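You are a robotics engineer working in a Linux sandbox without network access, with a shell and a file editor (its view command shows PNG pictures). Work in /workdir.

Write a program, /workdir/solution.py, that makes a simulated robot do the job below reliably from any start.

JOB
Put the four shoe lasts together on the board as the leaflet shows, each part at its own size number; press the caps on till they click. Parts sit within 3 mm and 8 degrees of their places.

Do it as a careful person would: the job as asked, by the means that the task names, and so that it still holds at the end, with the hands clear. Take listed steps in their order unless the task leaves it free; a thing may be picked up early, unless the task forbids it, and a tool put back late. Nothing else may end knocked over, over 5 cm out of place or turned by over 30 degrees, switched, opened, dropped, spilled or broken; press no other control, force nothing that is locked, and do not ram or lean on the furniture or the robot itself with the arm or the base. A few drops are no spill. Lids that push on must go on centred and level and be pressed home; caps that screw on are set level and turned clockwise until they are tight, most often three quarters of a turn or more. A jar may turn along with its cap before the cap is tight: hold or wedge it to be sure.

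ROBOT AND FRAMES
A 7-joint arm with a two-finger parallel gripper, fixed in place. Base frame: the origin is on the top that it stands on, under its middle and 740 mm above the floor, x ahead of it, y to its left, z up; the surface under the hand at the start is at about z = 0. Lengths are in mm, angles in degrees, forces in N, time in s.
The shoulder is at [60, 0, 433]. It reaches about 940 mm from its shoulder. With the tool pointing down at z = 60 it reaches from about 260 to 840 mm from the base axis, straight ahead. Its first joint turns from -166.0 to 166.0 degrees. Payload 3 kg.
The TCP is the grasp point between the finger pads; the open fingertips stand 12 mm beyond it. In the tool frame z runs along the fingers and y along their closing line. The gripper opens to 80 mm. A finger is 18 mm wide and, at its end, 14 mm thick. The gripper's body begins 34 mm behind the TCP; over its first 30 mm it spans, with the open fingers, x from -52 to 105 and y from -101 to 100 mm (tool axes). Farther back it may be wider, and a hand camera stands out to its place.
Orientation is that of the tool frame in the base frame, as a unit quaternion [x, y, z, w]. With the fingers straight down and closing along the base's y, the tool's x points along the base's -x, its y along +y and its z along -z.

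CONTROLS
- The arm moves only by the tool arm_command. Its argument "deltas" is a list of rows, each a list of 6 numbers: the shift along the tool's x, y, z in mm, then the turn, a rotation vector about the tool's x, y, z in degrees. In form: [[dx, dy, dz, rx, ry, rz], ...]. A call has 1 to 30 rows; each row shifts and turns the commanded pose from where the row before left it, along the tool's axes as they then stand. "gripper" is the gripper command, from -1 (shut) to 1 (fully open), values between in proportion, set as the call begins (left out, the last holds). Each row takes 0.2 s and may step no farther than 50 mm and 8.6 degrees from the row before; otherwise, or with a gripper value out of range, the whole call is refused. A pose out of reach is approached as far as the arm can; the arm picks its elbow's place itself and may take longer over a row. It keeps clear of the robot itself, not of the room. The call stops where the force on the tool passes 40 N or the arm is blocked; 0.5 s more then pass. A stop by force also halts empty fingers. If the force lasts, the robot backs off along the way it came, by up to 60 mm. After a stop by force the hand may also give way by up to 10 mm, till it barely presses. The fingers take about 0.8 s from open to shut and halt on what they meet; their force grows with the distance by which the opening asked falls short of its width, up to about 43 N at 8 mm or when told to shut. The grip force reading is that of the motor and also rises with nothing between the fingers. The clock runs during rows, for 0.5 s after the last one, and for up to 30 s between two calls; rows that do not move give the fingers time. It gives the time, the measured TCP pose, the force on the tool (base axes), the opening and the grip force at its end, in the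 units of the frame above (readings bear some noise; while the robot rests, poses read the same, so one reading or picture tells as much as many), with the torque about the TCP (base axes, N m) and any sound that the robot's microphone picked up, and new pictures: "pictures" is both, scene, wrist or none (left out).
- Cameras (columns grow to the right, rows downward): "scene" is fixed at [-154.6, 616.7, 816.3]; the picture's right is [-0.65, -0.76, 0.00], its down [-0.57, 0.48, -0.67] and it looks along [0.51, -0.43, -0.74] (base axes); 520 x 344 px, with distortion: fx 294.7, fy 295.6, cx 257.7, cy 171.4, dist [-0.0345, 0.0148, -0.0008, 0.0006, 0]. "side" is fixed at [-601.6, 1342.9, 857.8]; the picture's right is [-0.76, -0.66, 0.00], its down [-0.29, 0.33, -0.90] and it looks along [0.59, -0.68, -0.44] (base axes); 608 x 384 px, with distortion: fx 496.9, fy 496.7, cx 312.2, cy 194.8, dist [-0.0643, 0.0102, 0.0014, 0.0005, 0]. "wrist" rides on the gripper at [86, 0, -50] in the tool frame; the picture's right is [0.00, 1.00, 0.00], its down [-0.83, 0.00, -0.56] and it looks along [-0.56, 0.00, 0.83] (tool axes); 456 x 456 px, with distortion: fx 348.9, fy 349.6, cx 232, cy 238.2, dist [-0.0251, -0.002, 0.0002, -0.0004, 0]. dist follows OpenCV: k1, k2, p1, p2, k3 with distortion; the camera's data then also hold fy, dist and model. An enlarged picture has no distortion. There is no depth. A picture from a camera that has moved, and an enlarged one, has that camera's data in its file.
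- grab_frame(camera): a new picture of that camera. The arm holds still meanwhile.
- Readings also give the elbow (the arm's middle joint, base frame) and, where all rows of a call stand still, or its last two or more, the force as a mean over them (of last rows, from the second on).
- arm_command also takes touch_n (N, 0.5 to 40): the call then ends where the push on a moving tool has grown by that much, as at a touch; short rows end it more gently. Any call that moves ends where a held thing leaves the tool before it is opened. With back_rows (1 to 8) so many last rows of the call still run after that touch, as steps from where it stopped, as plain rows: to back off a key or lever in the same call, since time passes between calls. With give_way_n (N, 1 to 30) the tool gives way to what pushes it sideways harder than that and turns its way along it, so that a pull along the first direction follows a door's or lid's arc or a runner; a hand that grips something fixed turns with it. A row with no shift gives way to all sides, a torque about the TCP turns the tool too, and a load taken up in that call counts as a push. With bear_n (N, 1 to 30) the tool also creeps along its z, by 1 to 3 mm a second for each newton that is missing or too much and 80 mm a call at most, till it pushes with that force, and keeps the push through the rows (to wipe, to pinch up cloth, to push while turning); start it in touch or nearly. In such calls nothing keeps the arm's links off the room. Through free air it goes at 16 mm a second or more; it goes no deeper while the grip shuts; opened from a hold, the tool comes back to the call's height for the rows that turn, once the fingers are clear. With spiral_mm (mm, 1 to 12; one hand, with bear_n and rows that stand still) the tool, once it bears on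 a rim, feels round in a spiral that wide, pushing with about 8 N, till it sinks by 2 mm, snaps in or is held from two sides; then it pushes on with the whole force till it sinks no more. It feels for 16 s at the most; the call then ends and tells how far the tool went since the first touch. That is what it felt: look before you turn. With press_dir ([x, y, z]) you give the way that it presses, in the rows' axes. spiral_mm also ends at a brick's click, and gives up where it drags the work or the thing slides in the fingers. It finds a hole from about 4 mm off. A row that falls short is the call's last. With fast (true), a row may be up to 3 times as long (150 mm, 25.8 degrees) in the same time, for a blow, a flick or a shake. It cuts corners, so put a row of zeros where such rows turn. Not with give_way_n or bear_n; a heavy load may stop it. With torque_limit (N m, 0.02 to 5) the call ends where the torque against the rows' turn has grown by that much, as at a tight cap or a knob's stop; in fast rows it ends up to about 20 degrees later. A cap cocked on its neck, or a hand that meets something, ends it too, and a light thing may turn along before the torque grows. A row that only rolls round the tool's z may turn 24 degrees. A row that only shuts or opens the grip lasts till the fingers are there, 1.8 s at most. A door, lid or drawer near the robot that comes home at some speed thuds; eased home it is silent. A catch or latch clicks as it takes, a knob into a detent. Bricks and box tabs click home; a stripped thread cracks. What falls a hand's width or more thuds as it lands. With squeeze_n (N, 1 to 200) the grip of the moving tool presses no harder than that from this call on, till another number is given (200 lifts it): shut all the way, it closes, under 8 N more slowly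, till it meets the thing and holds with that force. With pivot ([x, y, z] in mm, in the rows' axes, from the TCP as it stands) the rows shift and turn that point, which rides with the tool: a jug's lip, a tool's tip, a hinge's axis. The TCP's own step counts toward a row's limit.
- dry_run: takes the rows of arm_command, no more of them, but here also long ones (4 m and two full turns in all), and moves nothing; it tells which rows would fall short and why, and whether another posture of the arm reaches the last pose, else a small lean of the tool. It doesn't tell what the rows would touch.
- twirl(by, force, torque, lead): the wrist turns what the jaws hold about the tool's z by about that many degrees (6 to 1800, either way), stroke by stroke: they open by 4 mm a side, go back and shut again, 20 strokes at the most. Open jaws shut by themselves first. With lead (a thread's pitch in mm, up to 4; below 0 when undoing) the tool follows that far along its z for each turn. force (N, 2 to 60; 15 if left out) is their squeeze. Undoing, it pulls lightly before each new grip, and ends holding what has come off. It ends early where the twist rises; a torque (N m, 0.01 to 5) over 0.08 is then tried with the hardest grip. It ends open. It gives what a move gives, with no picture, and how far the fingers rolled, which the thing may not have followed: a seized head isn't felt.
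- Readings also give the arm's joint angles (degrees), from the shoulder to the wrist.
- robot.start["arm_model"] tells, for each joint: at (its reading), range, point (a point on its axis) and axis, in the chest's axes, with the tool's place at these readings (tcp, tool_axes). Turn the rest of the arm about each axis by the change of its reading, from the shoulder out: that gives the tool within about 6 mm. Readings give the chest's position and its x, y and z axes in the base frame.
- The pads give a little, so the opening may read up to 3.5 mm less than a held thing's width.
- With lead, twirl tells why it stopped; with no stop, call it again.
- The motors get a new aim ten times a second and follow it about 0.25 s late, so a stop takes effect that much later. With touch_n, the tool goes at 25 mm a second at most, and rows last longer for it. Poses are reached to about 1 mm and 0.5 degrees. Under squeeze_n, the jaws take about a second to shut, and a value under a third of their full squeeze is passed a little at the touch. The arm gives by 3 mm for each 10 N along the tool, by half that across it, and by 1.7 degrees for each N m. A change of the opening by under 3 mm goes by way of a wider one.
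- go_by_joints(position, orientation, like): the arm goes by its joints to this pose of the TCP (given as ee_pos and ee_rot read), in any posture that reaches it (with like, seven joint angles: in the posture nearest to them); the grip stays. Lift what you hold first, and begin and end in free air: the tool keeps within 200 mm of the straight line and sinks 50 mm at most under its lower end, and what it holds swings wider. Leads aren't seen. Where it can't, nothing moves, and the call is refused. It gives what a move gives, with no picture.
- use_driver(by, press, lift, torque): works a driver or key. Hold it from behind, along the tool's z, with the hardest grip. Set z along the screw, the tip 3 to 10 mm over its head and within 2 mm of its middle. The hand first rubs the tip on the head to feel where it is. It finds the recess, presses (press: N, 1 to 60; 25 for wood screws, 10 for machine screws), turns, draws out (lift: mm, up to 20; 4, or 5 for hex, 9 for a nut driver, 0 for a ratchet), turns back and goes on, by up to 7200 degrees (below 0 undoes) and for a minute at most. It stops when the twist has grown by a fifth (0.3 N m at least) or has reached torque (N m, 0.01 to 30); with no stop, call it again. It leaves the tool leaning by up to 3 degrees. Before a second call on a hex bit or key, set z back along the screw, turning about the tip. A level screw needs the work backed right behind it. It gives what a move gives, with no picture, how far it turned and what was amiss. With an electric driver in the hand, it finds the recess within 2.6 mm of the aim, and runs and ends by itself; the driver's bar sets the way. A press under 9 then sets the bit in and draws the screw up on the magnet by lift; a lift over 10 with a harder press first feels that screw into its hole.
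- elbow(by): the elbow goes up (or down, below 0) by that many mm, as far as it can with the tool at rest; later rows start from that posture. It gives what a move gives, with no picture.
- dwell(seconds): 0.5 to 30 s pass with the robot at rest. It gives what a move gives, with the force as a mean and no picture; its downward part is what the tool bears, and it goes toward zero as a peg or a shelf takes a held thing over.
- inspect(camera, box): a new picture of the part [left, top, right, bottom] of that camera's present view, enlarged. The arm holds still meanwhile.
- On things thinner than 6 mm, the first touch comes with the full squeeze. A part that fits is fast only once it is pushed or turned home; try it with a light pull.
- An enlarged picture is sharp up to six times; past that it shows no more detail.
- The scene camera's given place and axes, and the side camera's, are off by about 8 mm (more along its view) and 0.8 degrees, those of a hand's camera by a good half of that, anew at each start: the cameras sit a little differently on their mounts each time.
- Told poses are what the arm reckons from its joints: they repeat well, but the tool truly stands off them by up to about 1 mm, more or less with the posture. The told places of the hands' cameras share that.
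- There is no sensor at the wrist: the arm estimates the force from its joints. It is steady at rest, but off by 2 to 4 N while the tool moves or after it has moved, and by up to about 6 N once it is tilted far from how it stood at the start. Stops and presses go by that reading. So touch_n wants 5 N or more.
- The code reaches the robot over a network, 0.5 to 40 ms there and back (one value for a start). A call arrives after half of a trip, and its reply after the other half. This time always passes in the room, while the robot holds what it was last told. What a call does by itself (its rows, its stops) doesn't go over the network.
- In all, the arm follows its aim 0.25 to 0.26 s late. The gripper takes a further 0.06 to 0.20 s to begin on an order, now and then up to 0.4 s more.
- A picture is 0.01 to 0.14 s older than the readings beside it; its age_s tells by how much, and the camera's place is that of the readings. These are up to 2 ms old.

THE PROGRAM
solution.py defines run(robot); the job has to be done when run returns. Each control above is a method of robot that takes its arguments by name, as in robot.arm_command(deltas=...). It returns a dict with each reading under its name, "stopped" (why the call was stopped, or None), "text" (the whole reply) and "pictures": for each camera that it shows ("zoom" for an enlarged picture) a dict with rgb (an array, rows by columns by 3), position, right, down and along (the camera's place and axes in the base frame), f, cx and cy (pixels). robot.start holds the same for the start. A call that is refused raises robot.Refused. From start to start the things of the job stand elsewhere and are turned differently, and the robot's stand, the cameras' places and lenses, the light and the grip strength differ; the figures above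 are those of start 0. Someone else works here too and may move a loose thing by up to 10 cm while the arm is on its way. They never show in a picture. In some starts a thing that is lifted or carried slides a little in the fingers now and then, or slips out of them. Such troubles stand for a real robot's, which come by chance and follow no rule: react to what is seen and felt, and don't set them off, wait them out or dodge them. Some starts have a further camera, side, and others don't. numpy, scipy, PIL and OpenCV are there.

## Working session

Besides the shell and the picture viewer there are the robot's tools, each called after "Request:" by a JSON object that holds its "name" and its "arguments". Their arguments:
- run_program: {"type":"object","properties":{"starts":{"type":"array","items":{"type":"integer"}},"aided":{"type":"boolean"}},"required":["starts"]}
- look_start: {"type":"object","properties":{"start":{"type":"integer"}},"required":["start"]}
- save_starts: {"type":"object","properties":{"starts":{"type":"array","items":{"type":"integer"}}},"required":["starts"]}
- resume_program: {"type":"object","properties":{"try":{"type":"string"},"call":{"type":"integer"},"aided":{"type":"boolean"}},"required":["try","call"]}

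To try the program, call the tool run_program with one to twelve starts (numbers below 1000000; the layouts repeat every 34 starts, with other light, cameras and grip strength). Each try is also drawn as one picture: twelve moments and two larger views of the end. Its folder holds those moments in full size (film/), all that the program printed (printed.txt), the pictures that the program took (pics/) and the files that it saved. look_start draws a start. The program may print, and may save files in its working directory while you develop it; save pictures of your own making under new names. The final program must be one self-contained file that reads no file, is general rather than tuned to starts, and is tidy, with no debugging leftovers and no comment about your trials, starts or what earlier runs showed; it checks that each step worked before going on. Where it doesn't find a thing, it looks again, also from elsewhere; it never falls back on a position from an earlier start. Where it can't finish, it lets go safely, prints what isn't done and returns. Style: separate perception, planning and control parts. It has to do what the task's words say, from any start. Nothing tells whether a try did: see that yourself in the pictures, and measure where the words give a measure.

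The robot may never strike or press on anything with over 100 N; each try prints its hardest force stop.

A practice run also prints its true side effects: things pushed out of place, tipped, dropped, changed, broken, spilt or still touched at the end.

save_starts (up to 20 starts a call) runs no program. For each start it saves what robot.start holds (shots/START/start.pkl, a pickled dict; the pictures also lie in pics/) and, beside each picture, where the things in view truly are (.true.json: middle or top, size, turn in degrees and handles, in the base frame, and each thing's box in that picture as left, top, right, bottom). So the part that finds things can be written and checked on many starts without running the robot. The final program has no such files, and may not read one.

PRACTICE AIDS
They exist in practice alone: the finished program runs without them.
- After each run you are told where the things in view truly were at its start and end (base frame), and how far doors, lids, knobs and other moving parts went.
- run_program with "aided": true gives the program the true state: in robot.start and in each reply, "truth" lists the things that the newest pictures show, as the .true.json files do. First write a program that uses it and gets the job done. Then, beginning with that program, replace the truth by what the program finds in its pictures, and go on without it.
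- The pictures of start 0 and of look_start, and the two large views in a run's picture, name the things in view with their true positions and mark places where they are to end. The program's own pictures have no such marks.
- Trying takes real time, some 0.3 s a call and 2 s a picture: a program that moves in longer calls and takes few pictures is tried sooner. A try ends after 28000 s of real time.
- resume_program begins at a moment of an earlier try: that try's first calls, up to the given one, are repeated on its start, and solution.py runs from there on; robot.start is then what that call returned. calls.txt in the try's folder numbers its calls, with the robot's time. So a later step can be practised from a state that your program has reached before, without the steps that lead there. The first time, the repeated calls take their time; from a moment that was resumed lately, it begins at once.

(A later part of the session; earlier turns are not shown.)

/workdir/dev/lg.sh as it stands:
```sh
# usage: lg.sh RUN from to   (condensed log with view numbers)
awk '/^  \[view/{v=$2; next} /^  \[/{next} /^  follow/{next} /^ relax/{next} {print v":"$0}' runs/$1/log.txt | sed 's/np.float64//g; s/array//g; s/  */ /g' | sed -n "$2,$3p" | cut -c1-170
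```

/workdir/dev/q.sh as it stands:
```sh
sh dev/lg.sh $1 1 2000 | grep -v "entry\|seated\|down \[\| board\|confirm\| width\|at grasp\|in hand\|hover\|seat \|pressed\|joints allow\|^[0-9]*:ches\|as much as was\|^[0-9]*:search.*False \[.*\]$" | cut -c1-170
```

```bash
cd /workdir && sh dev/q.sh 025_start30 | head -120; cat runs/025_start30/printed.txt | tail -30
```

```text
9:mount [-2.55 -2.57 2.74 0.32 0.45 0.21] 3077 10 [304.46 134.7 ] -135.04
9:missing []
9:take heel 21 [ 390.65 -191.8 -0. ] tilt 0.00 cost 1.50 lean 15.00 t 54.00
11: SWING [ 34.8 32.2 -47.8 143.3 29.5 30. -64.5] [ 5.5 22.08 -23.96 147.92 14.8 22.74 -57.25] [ 32.7 31.6 -46.1 143.5 28.7 30. -64.1] the held thing left the tool; the c
11:TROUBLE heel 21: the arm stopped: the held thing left the tool; the commanded pose is now the measured one
16: identify heel 21 [0.94 0.61 0.51 0.47 0.41 0.45 0.37 0.41] 104.00 [430.57 -25.31 25.57]
16:take heel 21 [430.57 -25.31 25.57] tilt 104.00 cost 3.18 lean 45.44 t 97.90
19: set down heel 21 [ 465.22 -207.81 6.62] -113.99 tilt 24.02 lean 35.00
23: identify heel 21 [0.93 0.69 0.54 0.43 0.45 0.44 0.46 0.43] 0.56 [ 461.65 -204.46 -0.42]
23:take heel 25 [ 285.8 -165.49 -0. ] tilt 0.00 cost 0.00 lean 0.00 t 154.60
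29:take heel 27 [163.18 549.08 -0. ] tilt 0.00 cost 0.00 lean 0.00 t 179.70
35:take heel 21 [ 461.7 -204.72 -0. ] tilt 0.00 cost 1.50 lean 15.00 t 207.70
41:take heel 23 [-101.28 329.89 -0. ] tilt 0.00 cost 2.00 lean 45.00 t 235.40
44: set down heel 23 [ 62.31 489.78 0. ] 47.00 tilt 0.00 lean 45.92
48: identify heel 23 [0.9 0.49 0.49 0.46 0.45] 0.22 [ 63.24 490.53 -1.32]
48:take heel 23 [ 63.15 490.43 -0. ] tilt 0.00 cost 0.70 lean 0.00 t 292.60
54:take forepart 21 [120.49 356.58 0. ] tilt 0.00 cost 0.00 lean 0.00 t 317.80
56: DRY [ 98. 15.2 -13. 159.4 30.5 6.7 67.5] 31 [192.15 217.22 40.31] ld fall short: row 16 (row 16: the arm would meet the robot's body; short by 20.0 mm and 2.0 degrees
56: DRY [ 98. 15.2 -13. 159.4 30.5 6.7 67.5] 34 [192.15 217.22 40.31] ld fall short: row 17 (row 17: the arm would meet the robot's body; short by 20.0 mm and 0.0 degrees
56: fold [ 98. 15.2 -13. 159.4 30.5 6.7 67.5] [ 25.75 13.03 44.71 157.06 145.67 -16.33 58. ] [192.15 217.22 40.31]
56: DRY [ 24.8 13.3 45.3 156.8 145.8 -16.7 57.6] 2 [192.15 217.22 40.31] short: row 28, 29, 30 (row 28: the arm would meet the robot's body; short by 6.0 mm and 0.0 degre
56:TROUBLE forepart 21: no place for it is in reach
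57: set down forepart 21 [ 75.45 469.61 0. ] -178.00 tilt 0.00 lean 0.00
62: identify forepart 21 [0.95 0.55 0.46 0.4 ] 0.43 [ 75.94 468.94 -1.4 ]
62:take forepart 23 [ 719.94 -146.89 0. ] tilt 0.00 cost 0.00 lean 0.00 t 384.90
71:take forepart 25 [164.79 461.14 -0. ] tilt 0.00 cost 0.00 lean 0.00 t 422.30
80:take forepart 27 [561.6 -53.55 -0. ] tilt 0.00 cost 0.00 lean 0.00 t 456.40
89:take forepart 21 [ 76.02 468.44 -0. ] tilt 0.00 cost 0.00 lean 0.00 t 486.50
91: DRY [ 63.4 25.4 22. 140.2 -30.7 18.5 -69.4] 9 [193.09 218.15 39.98] ld fall short: row 27 (row 27: the arm would meet the robot's body; short by 19.0 mm and 0.0 degre
91: DRY [ 63.4 25.4 22. 140.2 -30.7 18.5 -69.4] 11 [193.09 218.15 39.98] ld fall short: row 22 (row 22: the arm would meet the robot's body; short by 20.0 mm and 0.0 degr
91: fold [ 63.4 25.4 22. 140.2 -30.7 18.5 -69.4] [ 94.41 13.3 -45.18 156.96 -144.83 -16.46 -29. ] [193.09 218.15 39.98]
91: DRY [ 93.8 13.2 -44.2 156.9 -145.6 -16.3 -28.1] 2 [193.09 218.15 39.98] short: row 28, 29, 30 (row 28: the arm would meet the robot's body; short by 6.0 mm and 0.0 de
91:TROUBLE forepart 21: no place for it is in reach
92: set down forepart 21 [138.04 438.03 0. ] 174.00 tilt 0.00 lean 0.00
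97: identify forepart 21 [0.96] 0.51 [136.52 439.12 -1.5 ]
97:take forepart 21 [136.66 438.61 -0. ] tilt 0.00 cost 4.50 lean 0.00 t 540.50
99: DRY [ 79.5 20.1 2.4 146.3 -3.7 13.5 -90. ] 8 [192.76 217.82 45.2 ] ld fall short: row 24 (row 24: the arm would meet the robot's body; short by 14.0 mm and 0.0 degree
99: DRY [ 79.5 20.1 2.4 146.3 -3.7 13.5 -90. ] 11 [192.76 217.82 45.2 ] ld fall short: row 22 (row 22: the arm would meet the robot's body; short by 15.0 mm and 0.0 degre
99: fold [ 79.5 20.1 2.4 146.3 -3.7 13.5 -90. ] [ 92.5 11.88 -41.3 156.01 -152.11 -16.88 -20. ] [192.76 217.82 45.2 ]
99: DRY [ 94.3 12. -43.3 156.2 -151.2 -17. -21.2] 2 [192.76 217.82 45.2 ] short: row 28, 29, 30 (row 28: the arm would meet the robot's body; short by 3.0 mm and 0.0 degr
99:TROUBLE forepart 21: no place for it is in reach
100: set down forepart 21 [138.04 438.03 0. ] 174.00 tilt 0.00 lean 13.79
105: identify forepart 21 [0.95] 0.56 [150.95 447.46 -1.49]
105:take forepart 21 [151.17 447.07 -0. ] tilt 0.00 cost 0.00 lean 0.00 t 601.20
107: DRY [ 58.4 23.4 17.7 143.3 -26.7 15.7 -78.6] 8 [192.64 217.7 40.51] ld fall short: row 24 (row 24: the arm would meet the robot's body; short by 19.0 mm and 0.0 degr
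107: DRY [ 58.4 23.4 17.7 143.3 -26.7 15.7 -78.6] 10 [192.64 217.7 40.51] ld fall short: row 30 (row 30: the arm would meet the robot's body; short by 19.0 mm and 0.0 deg
107: fold [ 58.4 23.4 17.7 143.3 -26.7 15.7 -78.6] [ 25.51 13.1 44.9 156.96 145.59 -16.44 58. ] [192.64 217.7 40.51]
107: DRY [ 24.3 13.3 46.6 157.2 144.1 -16.7 59.7] 2 [192.64 217.7 40.51] short: row 28, 29, 30 (row 28: the arm would meet the robot's body; short by 6.0 mm and 0.0 degre
107:TROUBLE forepart 21: no place for it is in reach
108: set down forepart 21 [138.04 438.03 0. ] 174.00 tilt 0.00 lean 0.00
113: identify forepart 21 [0.95] 0.52 [136. 439.3 -1.5]
113:take forepart 21 [136.03 438.76 -0. ] tilt 0.00 cost 6.00 lean 15.00 t 664.90
115: STOP [ 41. 6. 18. 173. 6. 16. -172.] [179.1, 203.9, 135.7] [1.5, -1.1, 0.3] 0.00 stopped in row 8: the held thing left the tool; the commanded pose is 
115:TROUBLE forepart 21: the arm stopped: stopped in row 8: the held thing left the tool; the commanded pose is now the measured one
116: DRY [ 40.7 5.6 17.8 173.3 6. 16. -172.2] 22 [189.76 222.14 291.32] would fall short: row 4, 5, 6, 7, 8, 9, 10, 11, 12, 13, 14, 15, 16, 17, 18, 19, 20, 21, 22 (row 4:
120: identify forepart 21 [0.94] 15.02 [207.5 319.35 10.92]
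120:take forepart 21 [207.5 319.35 10.92] tilt 15.02 cost 1.85 lean 14.13 t 705.70
123: set down forepart 21 [138.04 438.03 0. ] 174.00 tilt 0.00 lean 6.04
127: identify forepart 21 [0.96] 0.29 [138.75 439.69 -1.32]
127:take forepart 21 [138.73 439.37 -0. ] tilt 0.00 cost 4.50 lean 0.00 t 748.20
129: STOP [ 61. 22. 17. 145. -23. 16. -75.] [119.4, 441.8, 140.8] [0.0, -0.1, -1.0] 0.00 stopped in row 5: the held thing left the tool; the commanded pose is 
129:TROUBLE forepart 21: the arm stopped: stopped in row 5: the held thing left the tool; the commanded pose is now the measured one
134: identify forepart 21 [0.96] 0.76 [155.59 454.44 -1.39]
134:take forepart 21 [155.68 454.17 -0. ] tilt 0.00 cost 0.00 lean 0.00 t 784.90
136: DRY [ 43.5 25.9 29. 142.7 -41. 18.6 -109.9] 8 [192.92 217.98 40.58] ld fall short: row 24 (row 24: the arm would meet the robot's body; short by 21.0 mm and 0.0 degr
136: DRY [ 43.5 25.9 29. 142.7 -41. 18.6 -109.9] 9 [192.92 217.98 40.58] ld fall short: row 27 (row 27: the arm would meet the robot's body; short by 21.0 mm and 0.0 degr
136: fold [ 43.5 25.9 29. 142.7 -41. 18.6 -109.9] [ -17.18 -13.39 68.41 155.99 -155.55 -31.35 -15.5 ] [192.92 217.98 40.58]
136: REFUSED [ 23.6 12.8 41.8 147.3 -77.8 1.7 -79.6] [ 3.04 -0.29 55.27 151.56 -117.37 -14.7 -46.97] [149.59 376.54 264.63]
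136:TROUBLE forepart 21: no place for it is in reach
137: set down forepart 21 [140.65 462.89 0. ] 174.00 tilt 0.00 lean 0.00
142: identify forepart 21 [0.96] 0.42 [140.94 463.36 -1.15]
142:take forepart 21 [141. 462.99 -0. ] tilt 0.00 cost 6.00 lean 15.00 t 832.90
145: STOP [ 35. 17. 14. 170. -20. 8. -155.] [180.5, 204.1, 101.9] [2.0, -0.9, 0.3] 0.00 stopped in row 2: the held thing left the tool; the commanded pose is 
145:TROUBLE forepart 21: the arm stopped: stopped in row 2: the held thing left the tool; the commanded pose is now the measured one
146: DRY [ 20.2 7.8 33. 171.9 -7.3 16. -163.8] 22 [191.24 222.29 291.32] would fall short: row 5, 6, 7, 8, 9, 10, 11, 12, 13, 14, 15, 16, 17, 18, 19, 20, 21, 22 (row 5: j
150: identify forepart 21 [0.84] 153.81 [180.66 150.51 59. ]
150: DRY [ 77.1 -5.7 -12.9 169.5 -14. 30.8 -189.6] 39 [176.86 92.11 46.9 ] 2, 13, 14, 15, 19, 20 (row 6: the arm would meet the robot's body; short by 7.0 mm and 7.0 degr
150: DRY [ 77.1 -5.7 -12.9 169.5 -14. 30.8 -189.6] 45 [176.86 92.11 46.9 ] l short: row 22, 23 (row 22: the arm would meet the robot's body; short by 50.0 mm and 0.0 degr
150: fold [ 77.1 -5.7 -12.9 169.5 -14. 30.8 -189.6] [ 3.24 4.95 3.61 166.54 12.31 50.49 -14. ] [176.86 92.11 46.9 ]
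150: SWING [ 67.8 -3.8 -15.5 169. -9.4 34.7 -153.9] [ 47.55 -1.44 -6.3 168.32 -3.48 38.67 -119.36] [ 59.7 -1.4 -18.7 168.2 -4. 38.9 -118.8] None 0.00
150: SWING [ 59.7 -1.4 -18.7 168.2 -4. 38.9 -118.8] [ 32.78 0.69 -2.99 167.73 1.79 42.61 -84.24] [ 52.5 0.8 -22.7 167.7 2.5 42.6 -85. ] None 0.00
150: DRY [ 4.2 4.9 2.6 166.6 12.4 50.4 -13.9] 6 [176.86 92.11 46.9 ] w 11, 12, 13, 14, 15 (row 11: the arm would meet the robot's body; short by 8.0 mm and 0.0 degrees; n
150: DRY [ 4.3 4.9 2.7 166.6 12.4 50.4 -14.1] 6 [176.86 92.11 46.9 ] w 11, 12, 13, 14, 15 (row 11: the arm would meet the robot's body; short by 8.0 mm and 0.0 degrees; n
150: DRY [ 4.3 4.9 2.7 166.6 12.4 50.4 -14.1] 14 [176.86 92.11 46.9 ] l short: row 21, 22 (row 21: the arm would meet the robot's body; short by 23.0 mm and 0.0 degrees; 
150: fold [ 4.3 4.9 2.7 166.6 12.4 50.4 -14.1] [ 3.24 4.95 3.61 166.54 12.31 50.49 -14. ] [176.86 92.11 46.9 ]
150: DRY [ 4.3 4.9 2.7 166.6 12.4 50.4 -14.1] 6 [176.86 92.11 46.9 ] w 11, 12, 13, 14, 15 (row 11: the arm would meet the robot's body; short by 8.0 mm and 0.0 degrees; n
150:TROUBLE forepart 21: the hand does not get at it
151: DRY [ 4.3 4.9 2.7 166.6 12.4 50.4 -14.1] 36 [125.7 305.65 240.05] would fall short: row 8, 9, 10, 11, 12, 13, 14, 15, 16 (row 8: the arm would meet the robot's body;
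155: identify forepart 21 [0.83] 153.73 [180.62 150.69 59. ]
155: DRY [ 70. -4.3 -6.9 167.7 -12.1 31.1 -191.6] 39 [176.77 92.41 46.83] l short: row 19, 20 (row 19: the arm would meet the robot's body; short by 51.0 mm and 0.0 degre
155: DRY [ 70. -4.3 -6.9 167.7 -12.1 31.1 -191.6] 45 [176.77 92.41 46.83] l short: row 22, 23 (row 22: the arm would meet the robot's body; short by 50.0 mm and 0.0 degre
155: fold [ 70. -4.3 -6.9 167.7 -12.1 31.1 -191.6] [ 3.39 4.96 3.53 166.55 12.38 50.47 -14. ] [176.77 92.41 46.83]
155: SWING [ 61.7 -2.5 -10. 167.5 -7.4 35. -155.6] [ 43.36 -0.6 -2.73 167.24 -2.31 38.85 -120.56] [ 54.2 -0.7 -13.7 167.3 -2.5 38.9 -120.4] None 0.00
155: SWING [ 54.2 -0.7 -13.7 167.3 -2.5 38.9 -120.4] [ 30.04 1.26 -0.64 167.01 2.59 42.72 -85.04] [ 47.6 1.3 -17.9 167.1 3.1 42.6 -85.2] None 0.00
155: DRY [ 3.9 5. 3. 166.5 12.6 50.5 -14.1] 6 [176.77 92.41 46.83] w 11, 12, 13, 14, 15 (row 11: the arm would meet the robot's body; short by 8.0 mm and 0.0 degrees; no 
155: DRY [ 4. 4.9 3. 166.6 12.5 50.4 -14. ] 6 [176.77 92.41 46.83] w 11, 12, 13, 14, 15 (row 11: the arm would meet the robot's body; short by 8.0 mm and 0.0 degrees; no 
155: DRY [ 4. 4.9 3. 166.6 12.5 50.4 -14. ] 14 [176.77 92.41 46.83] l short: row 21, 22 (row 21: the arm would meet the robot's body; short by 23.0 mm and 0.0 degrees; no
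155: fold [ 4. 4.9 3. 166.6 12.5 50.4 -14. ] [ 3.39 4.96 3.53 166.55 12.38 50.47 -14. ] [176.77 92.41 46.83]
155: DRY [ 4. 4.9 3. 166.6 12.5 50.4 -14. ] 6 [176.77 92.41 46.83] w 11, 12, 13, 14, 15 (row 11: the arm would meet the robot's body; short by 8.0 mm and 0.0 degrees; no 
155:TROUBLE forepart 21: the hand does not get at it
156: DRY [ 4. 4.9 3. 166.6 12.5 50.4 -14. ] 36 [125.27 305.86 239.96] would fall short: row 8, 9, 10, 11, 12, 13, 14, 15, 16 (row 8: the arm would meet the robot's body; 
160: identify forepart 21 [0.83] 153.51 [180.33 150.67 59.03]
160: DRY [ 70.5 -4.2 -7.7 167.7 -12.2 30.7 -191.4] 39 [176.66 92.44 46.84] l short: row 19, 20 (row 19: the arm would meet the robot's body; short by 50.0 mm and 0.0 degr
160: DRY [ 70.5 -4.2 -7.7 167.7 -12.2 30.7 -191.4] 45 [176.66 92.44 46.84] l short: row 22, 23 (row 22: the arm would meet the robot's body; short by 50.0 mm and 0.0 degr
160: fold [ 70.5 -4.2 -7.7 167.7 -12.2 30.7 -191.4] [ 3.39 4.95 3.53 166.57 12.39 50.46 -14. ] [176.66 92.44 46.84]
160: SWING [ 62.2 -2.2 -10.7 167.3 -7.5 34.8 -155.8] [ 43.66 -0.54 -3.21 167.25 -2.36 38.6 -120.44] [ 54.8 -0.4 -14.4 167.3 -2.8 38.5 -119.9] None 0.00
160: SWING [ 54.8 -0.4 -14.4 167.3 -2.8 38.5 -119.9] [ 30.24 1.29 -0.96 167.02 2.55 42.56 -84.96] [ 48.1 1.4 -18.6 167. 3.2 42.6 -85.2] None 0.00
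160: DRY [ 3.8 5. 3.2 166.6 12.6 50.4 -14.3] 6 [176.66 92.44 46.84] w 11, 12, 13, 14, 15 (row 11: the arm would meet the robot's body; short by 9.0 mm and 0.0 degrees; no
160: DRY [ 3.8 4.9 3.1 166.6 12.6 50.4 -14.2] 6 [176.66 92.44 46.84] w 11, 12, 13, 14, 15 (row 11: the arm would meet the robot's body; short by 9.0 mm and 0.0 degrees; n
160: DRY [ 3.8 4.9 3.1 166.6 12.6 50.4 -14.2] 14 [176.66 92.44 46.84] l short: row 21, 22 (row 21: the arm would meet the robot's body; short by 24.0 mm and 0.0 degrees; 
160: fold [ 3.8 4.9 3.1 166.6 12.6 50.4 -14.2] [ 3.39 4.95 3.53 166.57 12.39 50.46 -14. ] [176.66 92.44 46.84]
160: DRY [ 3.8 4.9 3.1 166.6 12.6 50.4 -14.2] 6 [176.66 92.44 46.84] w 11, 12, 13, 14, 15 (row 11: the arm would meet the robot's body; short by 9.0 mm and 0.0 degrees; n
160:TROUBLE forepart 21: the hand does not get at it
161: DRY [ 3.8 5. 3.1 166.6 12.6 50.4 -14.2] 36 [125.17 305.86 239.96] would fall short: row 8, 9, 10, 11, 12, 13, 14, 15, 16 (row 8: the arm would meet the robot's body;
165: identify forepart 21 [0.83] 153.45 [180.31 150.69 58.71]
165: WRIST no [ -8.58 350.73 14.2 ] [10 10 10 10 10 10 -1 -1 -4]
165: WRIST no [ -8.58 350.73 14.2 ] [10 10 10 10 10 10 10 -4 -4 -4]
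165: WRIST no [ -8.58 350.73 14.2 ] [ -7 -11]
165: SWING [164.6 -0.3 -63.8 162.7 -1.5 18.4 92.6] [131.63 -0.3 -30.7 162.9 -0.8 17.92 92.07] [164.5 -0.5 -63.8 163. -1.7 17.6 92.6] None 80.00
165: SWING [164.5 -0.5 -63.8 163. -1.7 17.6 92.6] [ 98.67 -0.3 2.4 163.1 -0.1 17.43 91.53] [149.8 -0.4 -49. 162.8 -1.2 17.9 92.3] None 80.00
heel 21: the arm stopped: the held thing left the tool; the commanded pose is now the measured one
forepart 21: no place for it is in reach
forepart 21: no place for it is in reach
forepart 21: no place for it is in reach
forepart 21: no place for it is in reach
forepart 21: the arm stopped: stopped in row 8: the held thing left the tool; the commanded pose is now the measured one
forepart 21: the arm stopped: stopped in row 5: the held thing left the tool; the commanded pose is now the measured one
forepart 21: no place for it is in reach
forepart 21: the arm stopped: stopped in row 2: the held thing left the tool; the commanded pose is now the measured one
forepart 21: the hand does not get at it
forepart 21: the hand does not get at it
forepart 21: the hand does not get at it
forepart 23: it does not sit at its place
Not done: forepart 21
```

```bash
cd /workdir && cat dev/m1_perc.py
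```

```text
# ======================================================================================================================
# Perception
#
# Everything is measured with the wrist camera, by laying the known shapes over its pictures.
# ======================================================================================================================

TOLD_MOUNT = pose((86.5, 0.0, -51.25), [[0, -0.8266, -0.5628], [1, 0, 0], [0, -0.5628, 0.8266]])
RESTING, FREE = np.array([30.0, 30.0, 1e-3, 1e-3, 1e-3, 30.0]), np.full(6, 30.0)


class View:
    """One picture of the wrist camera, with the fingers where they stood."""

    def __init__(self, picture, opening):
        self.raw = picture["rgb"].astype(np.float32)
        self.focal = np.array([picture["f"], picture.get("fy", picture["f"])])
        self.middle = np.array([picture["cx"], picture["cy"]]) - 0.5
        self.distortion = np.array(picture.get("dist", np.zeros(5)), float)
        axes = Rotation.from_matrix(np.transpose([picture["right"], picture["down"], picture["along"]]))
        self.told = pose(picture["position"], axes.as_matrix())
        self.tool = self.told @ inverse(TOLD_MOUNT)
        self.opening, self.fingers = opening, [(self.tool, box) for box in finger_boxes(opening)]
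        self.calibrate(np.zeros(6))
        self.balance(np.ones(3))

    def calibrate(self, mount_error):
        self.camera = stepped(self.told, mount_error)
        self.eye = self.camera[:3, 3]

    def balance(self, gains):
        self.rgb = self.raw * gains.astype(np.float32)
        self.green = greenness(cv2.GaussianBlur(self.rgb, (0, 0), 0.7)) > 0.5

    def _distort(self, flat):
        k1, k2, p1, p2, _ = self.distortion
        x, y = flat[..., 0], flat[..., 1]
        square = x * x + y * y
        radial = 1 + k1 * square + k2 * square ** 2
        return np.stack([x * radial + 2 * p1 * x * y + p2 * (square + 2 * x * x),
                         y * radial + 2 * p2 * x * y + p1 * (square + 2 * y * y)], axis=-1)

    def project(self, points):
        local = (points - self.eye) @ self.camera[:3, :3]
        flat = np.clip(local[..., :2] / np.maximum(local[..., 2:], 1e-3), -1.5, 1.5)
        return self.middle + self.focal * self._distort(flat)

    def rays(self, pixels):
        flat = wanted = (pixels - self.middle) / self.focal
        for _ in range(4):
            flat = flat + wanted - self._distort(flat)
        return unit(np.concatenate([flat, np.ones_like(flat[..., :1])], axis=-1)) @ self.camera[:3, :3].T

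    def on_level(self, pixels, height):
        rays = self.rays(pixels)
        return self.eye + rays * (height - self.eye[2]) / np.minimum(rays[..., 2:], -1e-3)

    def inside(self, pixels, border=3):
        return ((pixels >= border) & (pixels <= np.array(self.raw.shape[1::-1]) - 1 - border)).all(axis=-1)

    def sample(self, pixels, image=None):
        """Colours at a grid of pixel positions."""
        grid = pixels.astype(np.float32)
        return cv2.remap(self.rgb if image is None else image, grid[..., 0], grid[..., 1], cv2.INTER_LINEAR,
                         borderMode=cv2.BORDER_REPLICATE)

    def shows(self, points, blinds=()):
        """Which points are in the picture, with neither the robot nor one of these (pose, box) pairs in the way."""
        seen = self.inside(self.project(points))
        for frame, box in [*blinds, *self.fingers, (np.eye(4), STAND_BOX)]:
            start, ends = carry(inverse(frame), self.eye), carry(inverse(frame), points)
            crossings = (box[:, None] + [[[-1.5]], [[1.5]]] - start) / (ends - start + 1e-9)
            seen &= crossings.min(axis=0).max(axis=1) > np.minimum(crossings.max(axis=0).min(axis=1), 1.0)
        return seen

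    def cover(self, point_sets, grow=0):
        """Mask of the pixels within the convex hull of any of these sets of points."""
        mask = np.zeros(self.green.shape, np.uint8)
        for pixels in point_sets:
            cv2.fillConvexPoly(mask, cv2.convexHull(np.round(pixels * 8).astype(np.int32)), 1, shift=3)
        return (cv2.dilate(mask, np.ones((2 * grow + 1,) * 2)) if grow else mask) > 0

    def silhouette(self, shape, frame, grow=0):
        rings = self.project(carry(frame, np.concatenate([shape.rings[:-1:2], shape.rings[-1:]])))
        return self.cover(np.concatenate([rings[:-1], rings[1:]], axis=1), grow)

    def clutter(self, things):
        """Mask of the pixels at which these things are expected."""
        mask = np.zeros(self.green.shape, bool)
        for thing in things:
            if self.inside(self.project(carry(thing.pose, thing.shape.points))).any():
                mask |= self.silhouette(thing.shape, thing.pose, 3)
                mask |= self.box_mask([(thing.pose, box) for box in thing.shape.fittings], 2)
        return mask

    def marked(self, pixels, mask):
        return self.sample(pixels[None], mask.astype(np.uint8))[0] > 0

    def box_mask(self, boxes, grow=0):
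        """Mask of these (pose, box) pairs, as far as they lie in front of the camera."""
        grids = [carry(frame, box_points(box, 40)) for frame, box in boxes]
        grids = [grid[unit(grid - self.eye) @ self.camera[:3, 2] > 0.55] for grid in grids]
        return self.cover([self.project(grid) for grid in grids if len(grid)], grow)


# ---- Colours: each gives about 1 for its colour and 0 for others -----------------------------------------------------

def greenness(rgb):
    red, green, blue = np.moveaxis(rgb, -1, 0)
    return np.clip(np.minimum((green - red) / 0.35, (green - blue) / 0.7) / (green + 6), 0, 1)


def woodness(rgb):
    red, green, blue = np.moveaxis(rgb, -1, 0)
    return ((green > 0.7 * red) & (green < 0.92 * red) & (blue > 0.28 * red) & (blue < 0.75 * red)) * 1.0


def redness(rgb):
    red, green, blue = np.moveaxis(rgb, -1, 0)
    return np.clip((red - 1.5 * np.maximum(green, blue)) / (red + 10) / 0.4, 0, 1)


def yellowness(rgb):
    red, green, blue = np.moveaxis(rgb, -1, 0)
    strength = np.clip((np.minimum(red, green) - 1.8 * blue) / (green + 10) / 0.5, 0, 1)
    return strength * ((green > 0.6 * red) & (green < 1.05 * red))


def blueness(rgb):
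    red, green, blue = np.moveaxis(rgb, -1, 0)
    return np.clip((blue - np.maximum(1.2 * red, green)) / (blue + 10) / 0.4, 0, 1)


CAP_COLOUR = {21: redness, 23: yellowness, 25: blueness}


def grey_gains(views):
    """Gains of the three channels that turn the grey of the room neutral."""
    colours = np.vstack([view.raw[::4, ::4].reshape(-1, 3) for view in views])
    grey = (np.ptp(colours, axis=1) < 0.3 * colours.max(axis=1)) & (colours.min(axis=1) > 50)
    tint = np.median(colours[grey] / colours[grey].mean(axis=1, keepdims=True), axis=0)
    return 1 / tint


# ---- The board and the camera's mount --------------------------------------------------------------------------------

@lru_cache(maxsize=None)
def board_outlines():
    """Points and normals of the four outlines that are printed on the board."""
    points, normals = [], []
    along = (1 - np.cos(np.linspace(0.2, np.pi - 0.2, 60))) / 2
    for size in SIZES:
        x, half, middle, *_ = last_profile(size, along)
        for side in (-1, 1):
            line = np.c_[x, LANE_Y[size] + middle + side * half, 0 * x]
            points.append(line)
            normals.append(unit(np.cross([0, 0, 1], np.gradient(line, axis=0))))
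    return np.vstack(points), np.vstack(normals)


def board_pose(x, y, yaw):
    return shift(x, y, BOARD_TOP) @ turn(z=yaw)


def rough_board(views):
    """The patch of light wood that has the board's size, with the toes toward the robot; None if there is none."""
    step = 3.0
    axis = np.arange(-800, 800, step)
    ground = np.stack(np.broadcast_arrays(axis[None], axis[:, None], BOARD_TOP), axis=-1)
    votes = np.zeros(ground.shape[:2])
    for view in views:
        pixels = view.project(ground)
        seen = view.inside(pixels) & (view.sample(pixels, view.box_mask(view.fingers, 12).astype(np.uint8)) == 0)
        votes += seen * (woodness(view.sample(pixels)) - 0.4)
    wood = ndimage.binary_opening(ndimage.binary_fill_holes(ndimage.binary_closing(votes > 0)), iterations=5)
    best, least = None, 60.0
    for patch in cv2.findContours(wood.astype(np.uint8), cv2.RETR_EXTERNAL, cv2.CHAIN_APPROX_SIMPLE)[0]:
        middle, sides, angle = cv2.minAreaRect(patch)
        misfit = np.abs(np.sort(sides) * step - np.ptp(BOARD_BOX, axis=0)[:2]).sum()
        if misfit < least:
            middle = axis[0] + step * np.array(middle)
            yaw = angle + 90 * (sides[0] > sides[1])
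            yaw += 180 * (abs(wrapped(yaw - heading(-middle))) > 90)
            best, least = board_pose(*middle, yaw) @ shift(x=-BOARD_BOX[:, 0].mean()), misfit
    return best


def trace_outlines(view, board, reach, hidden=None):
    """Look for the printed lines within reach (mm) of their places: which points were found, and at which pixels."""
    points, normals = board_outlines()
    world = carry(board, points)
    pixels = view.project(world)
    across = view.project(world + normals @ board[:3, :3].T) - pixels
    scale = np.linalg.norm(across, axis=1, keepdims=True) + 1e-6
    flank = 8
    stride = np.maximum(0.25 / scale, 0.15)
    steps = np.arange(-1, 1.01, 1 / (np.ceil(reach / stride.min()) + flank)) * (np.ceil(reach / stride.min()) + flank)
    scan = pixels[:, None] + steps[:, None] * (stride * across)[:, None]
    colours = ndimage.gaussian_filter1d(view.sample(scan), 1.5, axis=1)
    light = colours[..., 0]
    before, middle, after = light[:, :-2 * flank], light[:, flank:-flank], light[:, 2 * flank:]
    wood = woodness(colours)
    depth = ((before + after) / 2 - middle - 0.3 * np.abs(before - after)) / (before + after + 1) * 2
    depth *= wood[:, :-2 * flank] * wood[:, 2 * flank:] * (np.abs(steps[flank:-flank] * stride) <= reach)
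    rows, peak = np.arange(len(points)), np.clip(depth.argmax(axis=1), 1, depth.shape[1] - 2)
    left, top, right = (depth[rows, peak + k] for k in (-1, 0, 1))
    found = (top > 0.05) & (left > 0) & (right > 0) & view.shows(world)
    if hidden is not None:
        found &= ~view.marked(pixels, hidden)
    offset = steps[peak + flank] + np.clip((right - left) / (2 * (2 * top - left - right) + 1e-9), -1, 1)
    return np.flatnonzero(found), (pixels + offset[:, None] * stride * across)[found]


def outline_errors(view, board, trace):
    points, normals = (array[trace[0]] for array in board_outlines())
    return ((carry(inverse(board), view.on_level(trace[1], BOARD_TOP)) - points) * normals).sum(axis=1)


def fit_board_and_mount(views, board, mount_error):
    """The board's pose and the error of the camera's mount that make all views agree, and how many points do."""
    values = np.r_[board[:2, 3], heading(board[:, 0]), mount_error]

    def errors(trial, traces, scale):
        for view in views:
            view.calibrate(trial[3:])
        found = [outline_errors(view, board_pose(*trial[:3]), trace) for view, trace in zip(views, traces)]
        return np.r_[scale * np.arcsinh(np.concatenate(found) / scale), trial[3:] * [0.4, 0.4, 0.4, 6, 6, 6]]

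    for reach in (12, 6, 3, 2):
        traces = [trace_outlines(view, board_pose(*values[:3]), reach) for view in views]
        values = least_squares(errors, values, args=(traces, reach / 4), max_nfev=12).x
        agreeing = int((np.abs(errors(values, traces, 1.0)) < 0.7).sum())
    return board_pose(*values[:3]), values[3:], agreeing


def board_in_view(view, board, hidden=None):
    """The board's pose as this one picture has it, which takes out the arm's small errors at that place."""
    start = np.r_[board[:2, 3], heading(board[:, 0])]
    values = start
    for reach in (3, 1.5):
        trace = trace_outlines(view, board_pose(*values), reach, hidden)
        values = least_squares(
            lambda trial: np.r_[outline_errors(view, board_pose(*trial), trace), (trial - start) * [0.4, 0.4, 3.0]],
            values, loss="soft_l1", f_scale=0.2, max_nfev=10).x
    return board_pose(*values)


# ---- The leaflet and the wall ----------------------------------------------------------------------------------------

def leaflet_points(across, up):
    """Points of the leaning sheet in the leaflet's frame (foot of the sheet, x toward the reader), from shares."""
    return np.stack(np.broadcast_arrays(-LEAFLET_LEAN * up, LEAFLET_WIDTH * across, LEAFLET_HEIGHT * up), axis=-1)


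def best_edge(views, frames, inner, outer, contrast, hidden=None):
    """The frame in which the colours at the inner and at the outer points have the most contrast."""
    frames, total = np.array(frames), np.zeros(len(frames))
    for view in views:
        pixels = [view.project(np.einsum("fij,pj->fpi", frames[:, :3, :3], points) + frames[:, None, :3, 3])
                  for points in (inner, outer)]
        seen = view.inside(pixels[0]) & view.inside(pixels[1])
        if hidden:
            mask = hidden(view).astype(np.uint8)
            seen &= view.sample(pixels[0], mask) + view.sample(pixels[1], mask) == 0
        total += (contrast(view.sample(pixels[0]) + 5, view.sample(pixels[1]) + 5) * seen).sum(axis=1)
    return frames[total.argmax()]


def frames_near(frame, *ranges):
    return [frame @ shift(x, y) @ turn(z=yaw) for x, y, yaw in itertools.product(*ranges)]


def find_leaflet(views, board):
    """The pose behind the board at which the sheet's edges part white paper from what lies around it."""
    spread, rise = np.linspace(-0.47, 0.47, 24), np.linspace(0.02, 0.6, 12)
    inner, outer = (np.vstack([leaflet_points(spread, 0.015 * side), leaflet_points(0.5 - 0.01 * side, rise),
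                               leaflet_points(0.01 * side - 0.5, rise)]) for side in (1, -1))
    frame = board @ shift(z=-BOARD_TOP)
    for ranges in ((range(-220, -94, 5), range(-150, 151, 6), range(-10, 11, 2)),
                   (range(-6, 7, 2), range(-8, 9, 2), np.arange(-2, 2.1, 0.5))):
        frame = best_edge(views, frames_near(frame, *ranges), inner, outer,
                          lambda paper, ground: np.clip(np.log(paper.min(axis=-1) / ground.min(axis=-1)), -0.4, 0.4))
    return frame


def leaflet_mask(view, leaflet):
    """Mask of the sheet, whose pictures look like the things."""
    sheet = carry(leaflet, leaflet_points(np.array([[-0.51], [0.51]]), np.linspace(0, 1.03, 9)).reshape(-1, 3))
    sheet = sheet[(sheet - view.eye) @ view.camera[:3, 2] > 20]
    return view.cover([view.project(sheet)] if len(sheet) else [])


def find_wall(views, leaflet):
    """The line behind the leaflet at which the table ends, as a pose with its x toward the room."""
    beside = np.outer(np.r_[-560:-229:15, 230:561:15], [0, 1, 0])
    frames = frames_near(leaflet, np.arange(-LEAFLET_DEPTH - 120, -LEAFLET_DEPTH + 8, 2), [0], np.arange(-7, 7.1, 0.5))
    return best_edge(views, frames, beside + [3, 0, 0], beside - [3, 0, 0],
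                     lambda table, wall: np.minimum(np.abs(np.log(table / wall)).max(axis=-1), 0.4),
                     lambda view: leaflet_mask(view, leaflet) | view.box_mask(view.fingers, 6) | view.green)
< truncated lines 300-431 >
...p.trace(rotations[best].T @ other) < 2.7 for other in given):
            given.append(rotations[best])
            yield misfits[best], pose(places[best], rotations[best])


def shows_number(view, end):
    """Whether the end of a cap that has this pose bears the number; the other end is plain round its hole."""
    rings = np.array([5.6, 6.4, 7.2])[:, None, None] * circle(48)
    colours = view.sample(view.project(carry(end, rings)))
    shading = ndimage.median_filter(colours, size=(1, 13, 1), mode="wrap")
    return np.percentile(np.abs(colours - shading).max(axis=2) / (shading.max(axis=2) + 10), 94) > 0.11


def lacks_seat(view, seat, hidden):
    """Whether the picture is plain green where the grey seat of a heel should be."""
    points = carry(seat, 4.5 * circle(8))
    if unit(view.eye - seat[:3, 3]) @ seat[:3, 2] < 0.3 or not view.shows(points).all():
        return False
    return view.marked(view.project(points), view.green & ~hidden).all()


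def cap_mask(view, size):
    if size in CAP_COLOUR:
        return CAP_COLOUR[size](cv2.GaussianBlur(view.rgb, (0, 0), 0.7)) > 0.5
    paper = cv2.GaussianBlur(view.rgb.min(axis=2), (0, 0), 0.7)
    span = int(view.focal[0] * 4 * CAP_RADIUS / view.eye[2]) | 1
    ground = cv2.blur(cv2.morphologyEx(paper, cv2.MORPH_OPEN, np.ones((span, span))), (span, span))
    brightest = cv2.dilate(paper, np.ones((span, span)))
    return (paper > 1.3 * ground + 8) & (paper > 0.62 * brightest) & (paper > 0.75 * view.rgb.max(axis=2))


def slack_at_rest(thing, frame):
    if thing.kind in (CAP, SEAT):
        return RESTING * [1, 1, 1, 1, 1, 1e-4 if abs(frame[2, 2]) > 0.9 else 1]
    return RESTING if tilt_of(frame) < 0.1 else np.maximum(RESTING, 1.5)


class Scene:
    """What is known of the table: the board, the leaflet, the wall and the twelve things."""

    def __init__(self, board, leaflet, wall):
        self.board, self.leaflet, self.wall = board, leaflet, wall
        self.things = [Thing(kind, size) for kind in (HEEL, FOREPART, CAP) for size in SIZES]
        self.table = carry(board, corners(BOARD_BOX))[:, :2]

    def thing(self, kind, size):
        return next(thing for thing in self.things if (thing.kind, thing.size) == (kind, size))

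    def known(self, but=None):
        return [thing for thing in self.things if thing.pose is not None and thing is not but]

    def missing(self):
        return [thing for thing in self.things if thing.pose is None]

    def lane(self, size):
        return self.board @ shift(y=LANE_Y[size])

    def note_table(self, things):
        """Wherever a thing lies, there is table."""
        self.table = np.vstack([self.table] + [thing.centre[:2] for thing in things])

    def ground(self, points):
        """Height of the surface under one or more points."""
        return BOARD_TOP * (box_distance(carry(inverse(self.board), points)[..., :2], BOARD_BOX[:, :2]) < 0)

    def strays(self):
        """The loose things that have toppled, or lie on the board or between it and the leaflet."""
        zone = BOARD_BOX[:, :2] - [[100, 0], [0, 0]]
        return [thing for thing in self.known() if not thing.placed and (not thing.upright or box_distance(
            carry(inverse(self.board) @ thing.pose, thing.shape.hull)[:, :2], zone).min() < -8)]

    def off_table(self, point):
        """How far a point lies beyond what is known to be table."""
        return (ConvexHull(self.table).equations @ [*point[:2], 1.0]).max()

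    def within_reach(self, point):
        """Whether a point is on or near the table and in front of the arm."""
        offset = (point - SHOULDER)[:2]
        return self.off_table(point) < 400 and np.linalg.norm(offset) < 830 and abs(heading(offset)) < 145

    def board_fittings(self):
        """The pegs and the heads of the bolts, as (pose, box) pairs."""
        pegs = [(self.lane(size) @ shift(x=peg_x(size)), PEG_BOX) for size in SIZES]
        return pegs + [(self.board @ shift(*bolt), BOLT_BOX) for bolt in BOLTS]

    def fixtures(self, view):
        """Mask of what might pass for a cap: labels, pegs, bolts, and the robot's stand and fingers."""
        boxes = [(self.lane(size), LABEL_BOX) for size in SIZES] + self.board_fittings()
        boxes += [(np.eye(4), STAND_BOX), (np.eye(4), TRUNK_BOX)]
        return view.box_mask(boxes, 2) | view.box_mask(view.fingers, 6)

    def hidden(self, view, thing, frame):
        """Mask of the pixels that tell nothing of the outline of a thing that has this pose."""
        others = self.known(but=thing)
        if thing.kind in (HEEL, FOREPART):
            return view.clutter(others) | leaflet_mask(view, self.leaflet)
        centre = carry(frame, thing.shape.centre)
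        sight = np.linspace(centre + 12 * unit(view.eye - centre), view.eye, 60)
        return view.clutter(other for other in others if thing.kind == CAP
                            and other.shape.gaps(carry(inverse(other.pose), sight)).min() < CAP_RADIUS - 2)

    def match(self, views, thing, frame, **options):
        views = [view for view in views if view.inside(view.project(carry(frame, thing.shape.points))).any()]
        if not views:
            return Match(frame)
        options.setdefault("slack", slack_at_rest(thing, frame))
        hidden = [self.hidden(view, thing, frame) for view in views]
        match = fit_pose(views, thing, frame, hidden, [(self.board @ shift(z=-2.5), BOARD_BOX)], **options)
        if thing.kind == HEEL and any(lacks_seat(view, match.pose @ seat_on_heel(thing.size), mask)
                                      for view, mask in zip(views, hidden)):
            match.support /= 3
        return match

    def best_match(self, views, thing, frames, **options):
        matches = (self.match(views, thing, frame, **options) for frame in frames)
        return max(matches, key=lambda match: match.support, default=Match(None))

    def follow(self, view, thing):
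        """Correct a thing's pose by a picture. Returns whether the picture shows it there."""
        match = self.match([view], thing, thing.pose)
        log("  follow", thing, difference(thing.pose, match.pose), match.support, match.in_sight)  #DEV
        if seen := match.support > 0.5 and match.in_sight > 0.12:
            thing.pose = match.pose
        return seen

    def update(self, view):
        """Follow the loose things in a new picture, drop those that are gone, and look for the missing ones."""
        for thing in self.known():
            if thing.placed or view.shows(carry(thing.pose, thing.shape.points)).mean() < 0.6:
                continue
            match = self.match([view], thing, thing.pose)
            if match.in_sight > 0.45 and match.support > 0.5:
                thing.pose = match.pose
            elif match.in_sight > 0.45 and match.support < 0.35:
                thing.lose(upset=not thing.upright)
        self.find_parts([view], 0.78)
        self.find_caps([view])

    def part_leads(self, view):
        """The green blobs of a part's size that no known thing accounts for: mask, place and tangent planes."""
        taken = leaflet_mask(view, self.leaflet) | view.clutter(self.known())
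        unsure = taken | view.box_mask(view.fingers, 3)
        for blob in blobs(ndimage.binary_opening(view.green & ~taken, iterations=2), 120):
            point = view.on_level(blob_centre(blob), 25.0)
            if 400 < blob.sum() * (np.linalg.norm(point - view.eye) / view.focal[0]) ** 2 < 14000:
                yield blob, point, tangent_planes(view, blob, unsure)

    def find_parts(self, views, least):
        """Give poses to the missing heels and foreparts that stand upright in these views with this much support."""
        wanted = [thing for thing in self.missing() if thing.kind != CAP and not thing.upset]
        leads = [(view, *lead) for view in views for lead in self.part_leads(view)] if wanted else []
        leads.sort(key=lambda lead: np.linalg.norm(blob_centre(lead[1]) - lead[0].middle))
        finds = []
        for view, blob, point, planes in leads:
            if len(planes) < 18 or any(
                    (view.silhouette(thing.shape, match.pose) & blob).sum() > 0.5 * blob.sum()
                    for thing, match in (max(find.items(), key=lambda item: item[1].support) for find in finds)):
                continue
            guesses = [(misfit, thing, frame) for thing in wanted for misfit, frame in
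                       itertools.islice(guess_poses(planes, thing.shape, self.ground(point), upright=True), 3)]
            tried = [(self.match([view], thing, frame), thing)
                     for _, thing, frame in sorted(guesses, key=lambda guess: guess[0])[:9]]
            best, alike = max(tried, key=lambda one: one[0].support)
            if best.support < 0.5 or best.in_sight < 0.5:
                continue
            find = {thing: self.match(views, thing, best.pose @ shift(*(alike.shape.centre - thing.shape.centre)[:2]))
                    for thing in wanted if thing.kind == alike.kind}
            if max(match.support for match in find.values()) > least:
                finds.append(find)
        support = np.array([[find[thing].support if thing in find else 0 for thing in wanted] for find in finds])
        for row, column in zip(*linear_sum_assignment(-support.reshape(len(finds), len(wanted)))):
            if support[row, column] > least:
                wanted[column].pose = finds[row][wanted[column]].pose

    def cap_leads(self, view, size):
        """Poses of the blobs that have a cap's colour and size and lie on bare table or board."""
        taken = leaflet_mask(view, self.leaflet) | self.fixtures(view) | view.clutter(self.known())
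        around = 2 * CAP_RADIUS * circle(24)
        for blob in blobs(ndimage.binary_fill_holes(ndimage.binary_closing(cap_mask(view, size) & ~taken)), 25):
            pixel = blob_centre(blob)
            height = self.ground(view.on_level(pixel, BOARD_TOP))
            point = view.on_level(pixel, height + 0.7 * CAP_HEIGHT)
            square_mm = (np.linalg.norm(point - view.eye) / view.focal[0]) ** 2
            disc = np.pi * cv2.minEnclosingCircle(cv2.findNonZero(blob.astype(np.uint8)))[1] ** 2
            ring = view.sample(view.project(point + around)[None])[0]
            bare = (np.ptp(ring, axis=1) < 0.18 * ring.max(axis=1) + 2) | (woodness(ring) > 0)
            bare &= np.abs(np.log((ring[:, 1] + 8) / (np.median(ring[:, 1]) + 8))) < 0.3
            bare &= np.abs(np.log((ring + 8) / (np.median(view.rgb[blob], axis=0) + 8))).max(axis=1) > 0.3
            cap_sized = 110 < blob.sum() * square_mm < 750 and blob.sum() > 0.5 * disc
            if cap_sized and bare.mean() > 0.5 and self.within_reach(point):
                yield shift(*point[:2], height)

    def find_caps(self, views):
        """Give poses to the missing caps that these views show, each to the lead that most views agree on."""
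        for cap in (thing for thing in self.missing() if thing.kind == CAP and not thing.upset):
            leads = [(view, frame) for view in views for frame in self.cap_leads(view, cap.size)]
            best = 0.0
            for _, frame in leads:
                witnesses = [view for view, other in leads if np.linalg.norm(other[:3, 3] - frame[:3, 3]) < CAP_RADIUS]
                match = self.match(witnesses, cap, frame)
                if match.support > 0.4 and match.support * len(witnesses) > best:
                    cap.pose, best = match.pose, match.support * len(witnesses)

    def leads(self, view, thing):
        """Places in a view at which a missing thing may lie."""
        if thing.kind == CAP:
            return [carry(frame, thing.shape.centre) for frame in self.cap_leads(view, thing.size)]
        return [point for _, point, _ in self.part_leads(view) if self.within_reach(point)]

    def identify(self, views, point):
        """Give its pose to the loose thing that several views show near a point, in whatever attitude it lies."""
        parts = [thing for thing in self.things if thing.kind != CAP and not thing.placed]
        planes = [planes for view in views for _, place, planes in self.part_leads(view)
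                  if np.linalg.norm(place - point) < 45]
        if parts and len(planes) > 1:
            matches = {part: self.part_between(views, part, np.vstack(planes), self.ground(point)) for part in parts}
            part = max(parts, key=lambda one: matches[one].support)
            log(" identify", part, np.array([m.support for m in matches.values()]), tilt_of(matches[part].pose), matches[part].pose[:3, 3])  #DEV
            if matches[part].support > 0.7:
                part.pose, part.upset = self.settled(views, part, matches[part].pose), False
        for cap in (thing for thing in self.missing() if thing.kind == CAP):
            match = self.cap_near(views, cap, point)
            if match.support > 0.5:
                cap.pose, cap.upset = self.right_way_round(views, cap, match.pose), False
            log(" identify", cap, match.support, cap.pose is not None and (tilt_of(cap.pose), cap.pose[:3, 3]))  #DEV

    def part_between(self, views, part, planes, ground):
        guesses = itertools.islice(guess_poses(planes, part.shape, ground, upright=False), 14)
        return self.best_match(views, part, [frame for _, frame in guesses], slack=FREE, reaches=(6, 4, 2, 1.5, 1.5))

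    def settled(self, views, part, frame):
        """The pose with its sole flat on the ground if this one is close to that."""
        level = shift(*frame[:2, 3], self.ground(frame[:3, 3])) @ turn(z=heading(frame[:, 0]))
        return self.match(views, part, level).pose if np.abs(difference(level, frame)).max() < 3.5 else frame

    def cap_near(self, views, cap, point):
        """The best match of a cap that lies near a point, on either end or on its rim."""
        places = [place for view in views for place in self.leads(view, cap) if np.linalg.norm(place - point) < 25]
        if len(places) < 2:
            return Match(None)
        flat = shift(*np.median(places, axis=0)[:2], self.ground(point))
        on_rim = [flat @ shift(z=CAP_RADIUS) @ turn(z=yaw) @ turn(y=90) @ shift(z=-CAP_HEIGHT / 2)
                  for yaw in range(0, 180, 20)]
        return self.best_match(views, cap, [flat] + on_rim, reaches=(4, 2, 1.5, 1.5))

    def right_way_round(self, views, cap, frame):
        """This pose of a cap or the one with its ends swapped, whichever has the number on the side where it is."""
        swap = shift(z=CAP_HEIGHT) @ turn(y=180)
        facing, view, seen = max(((unit(view.eye - one[:3, 3]) @ one[:3, 2], view, one)
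                                  for view in views for one in (frame, frame @ swap)), key=lambda option: option[0])
        if facing < 0.35:
            return frame
        return seen if shows_number(view, self.match([view], cap, seen).pose @ shift(z=CAP_HEIGHT)) else seen @ swap
```

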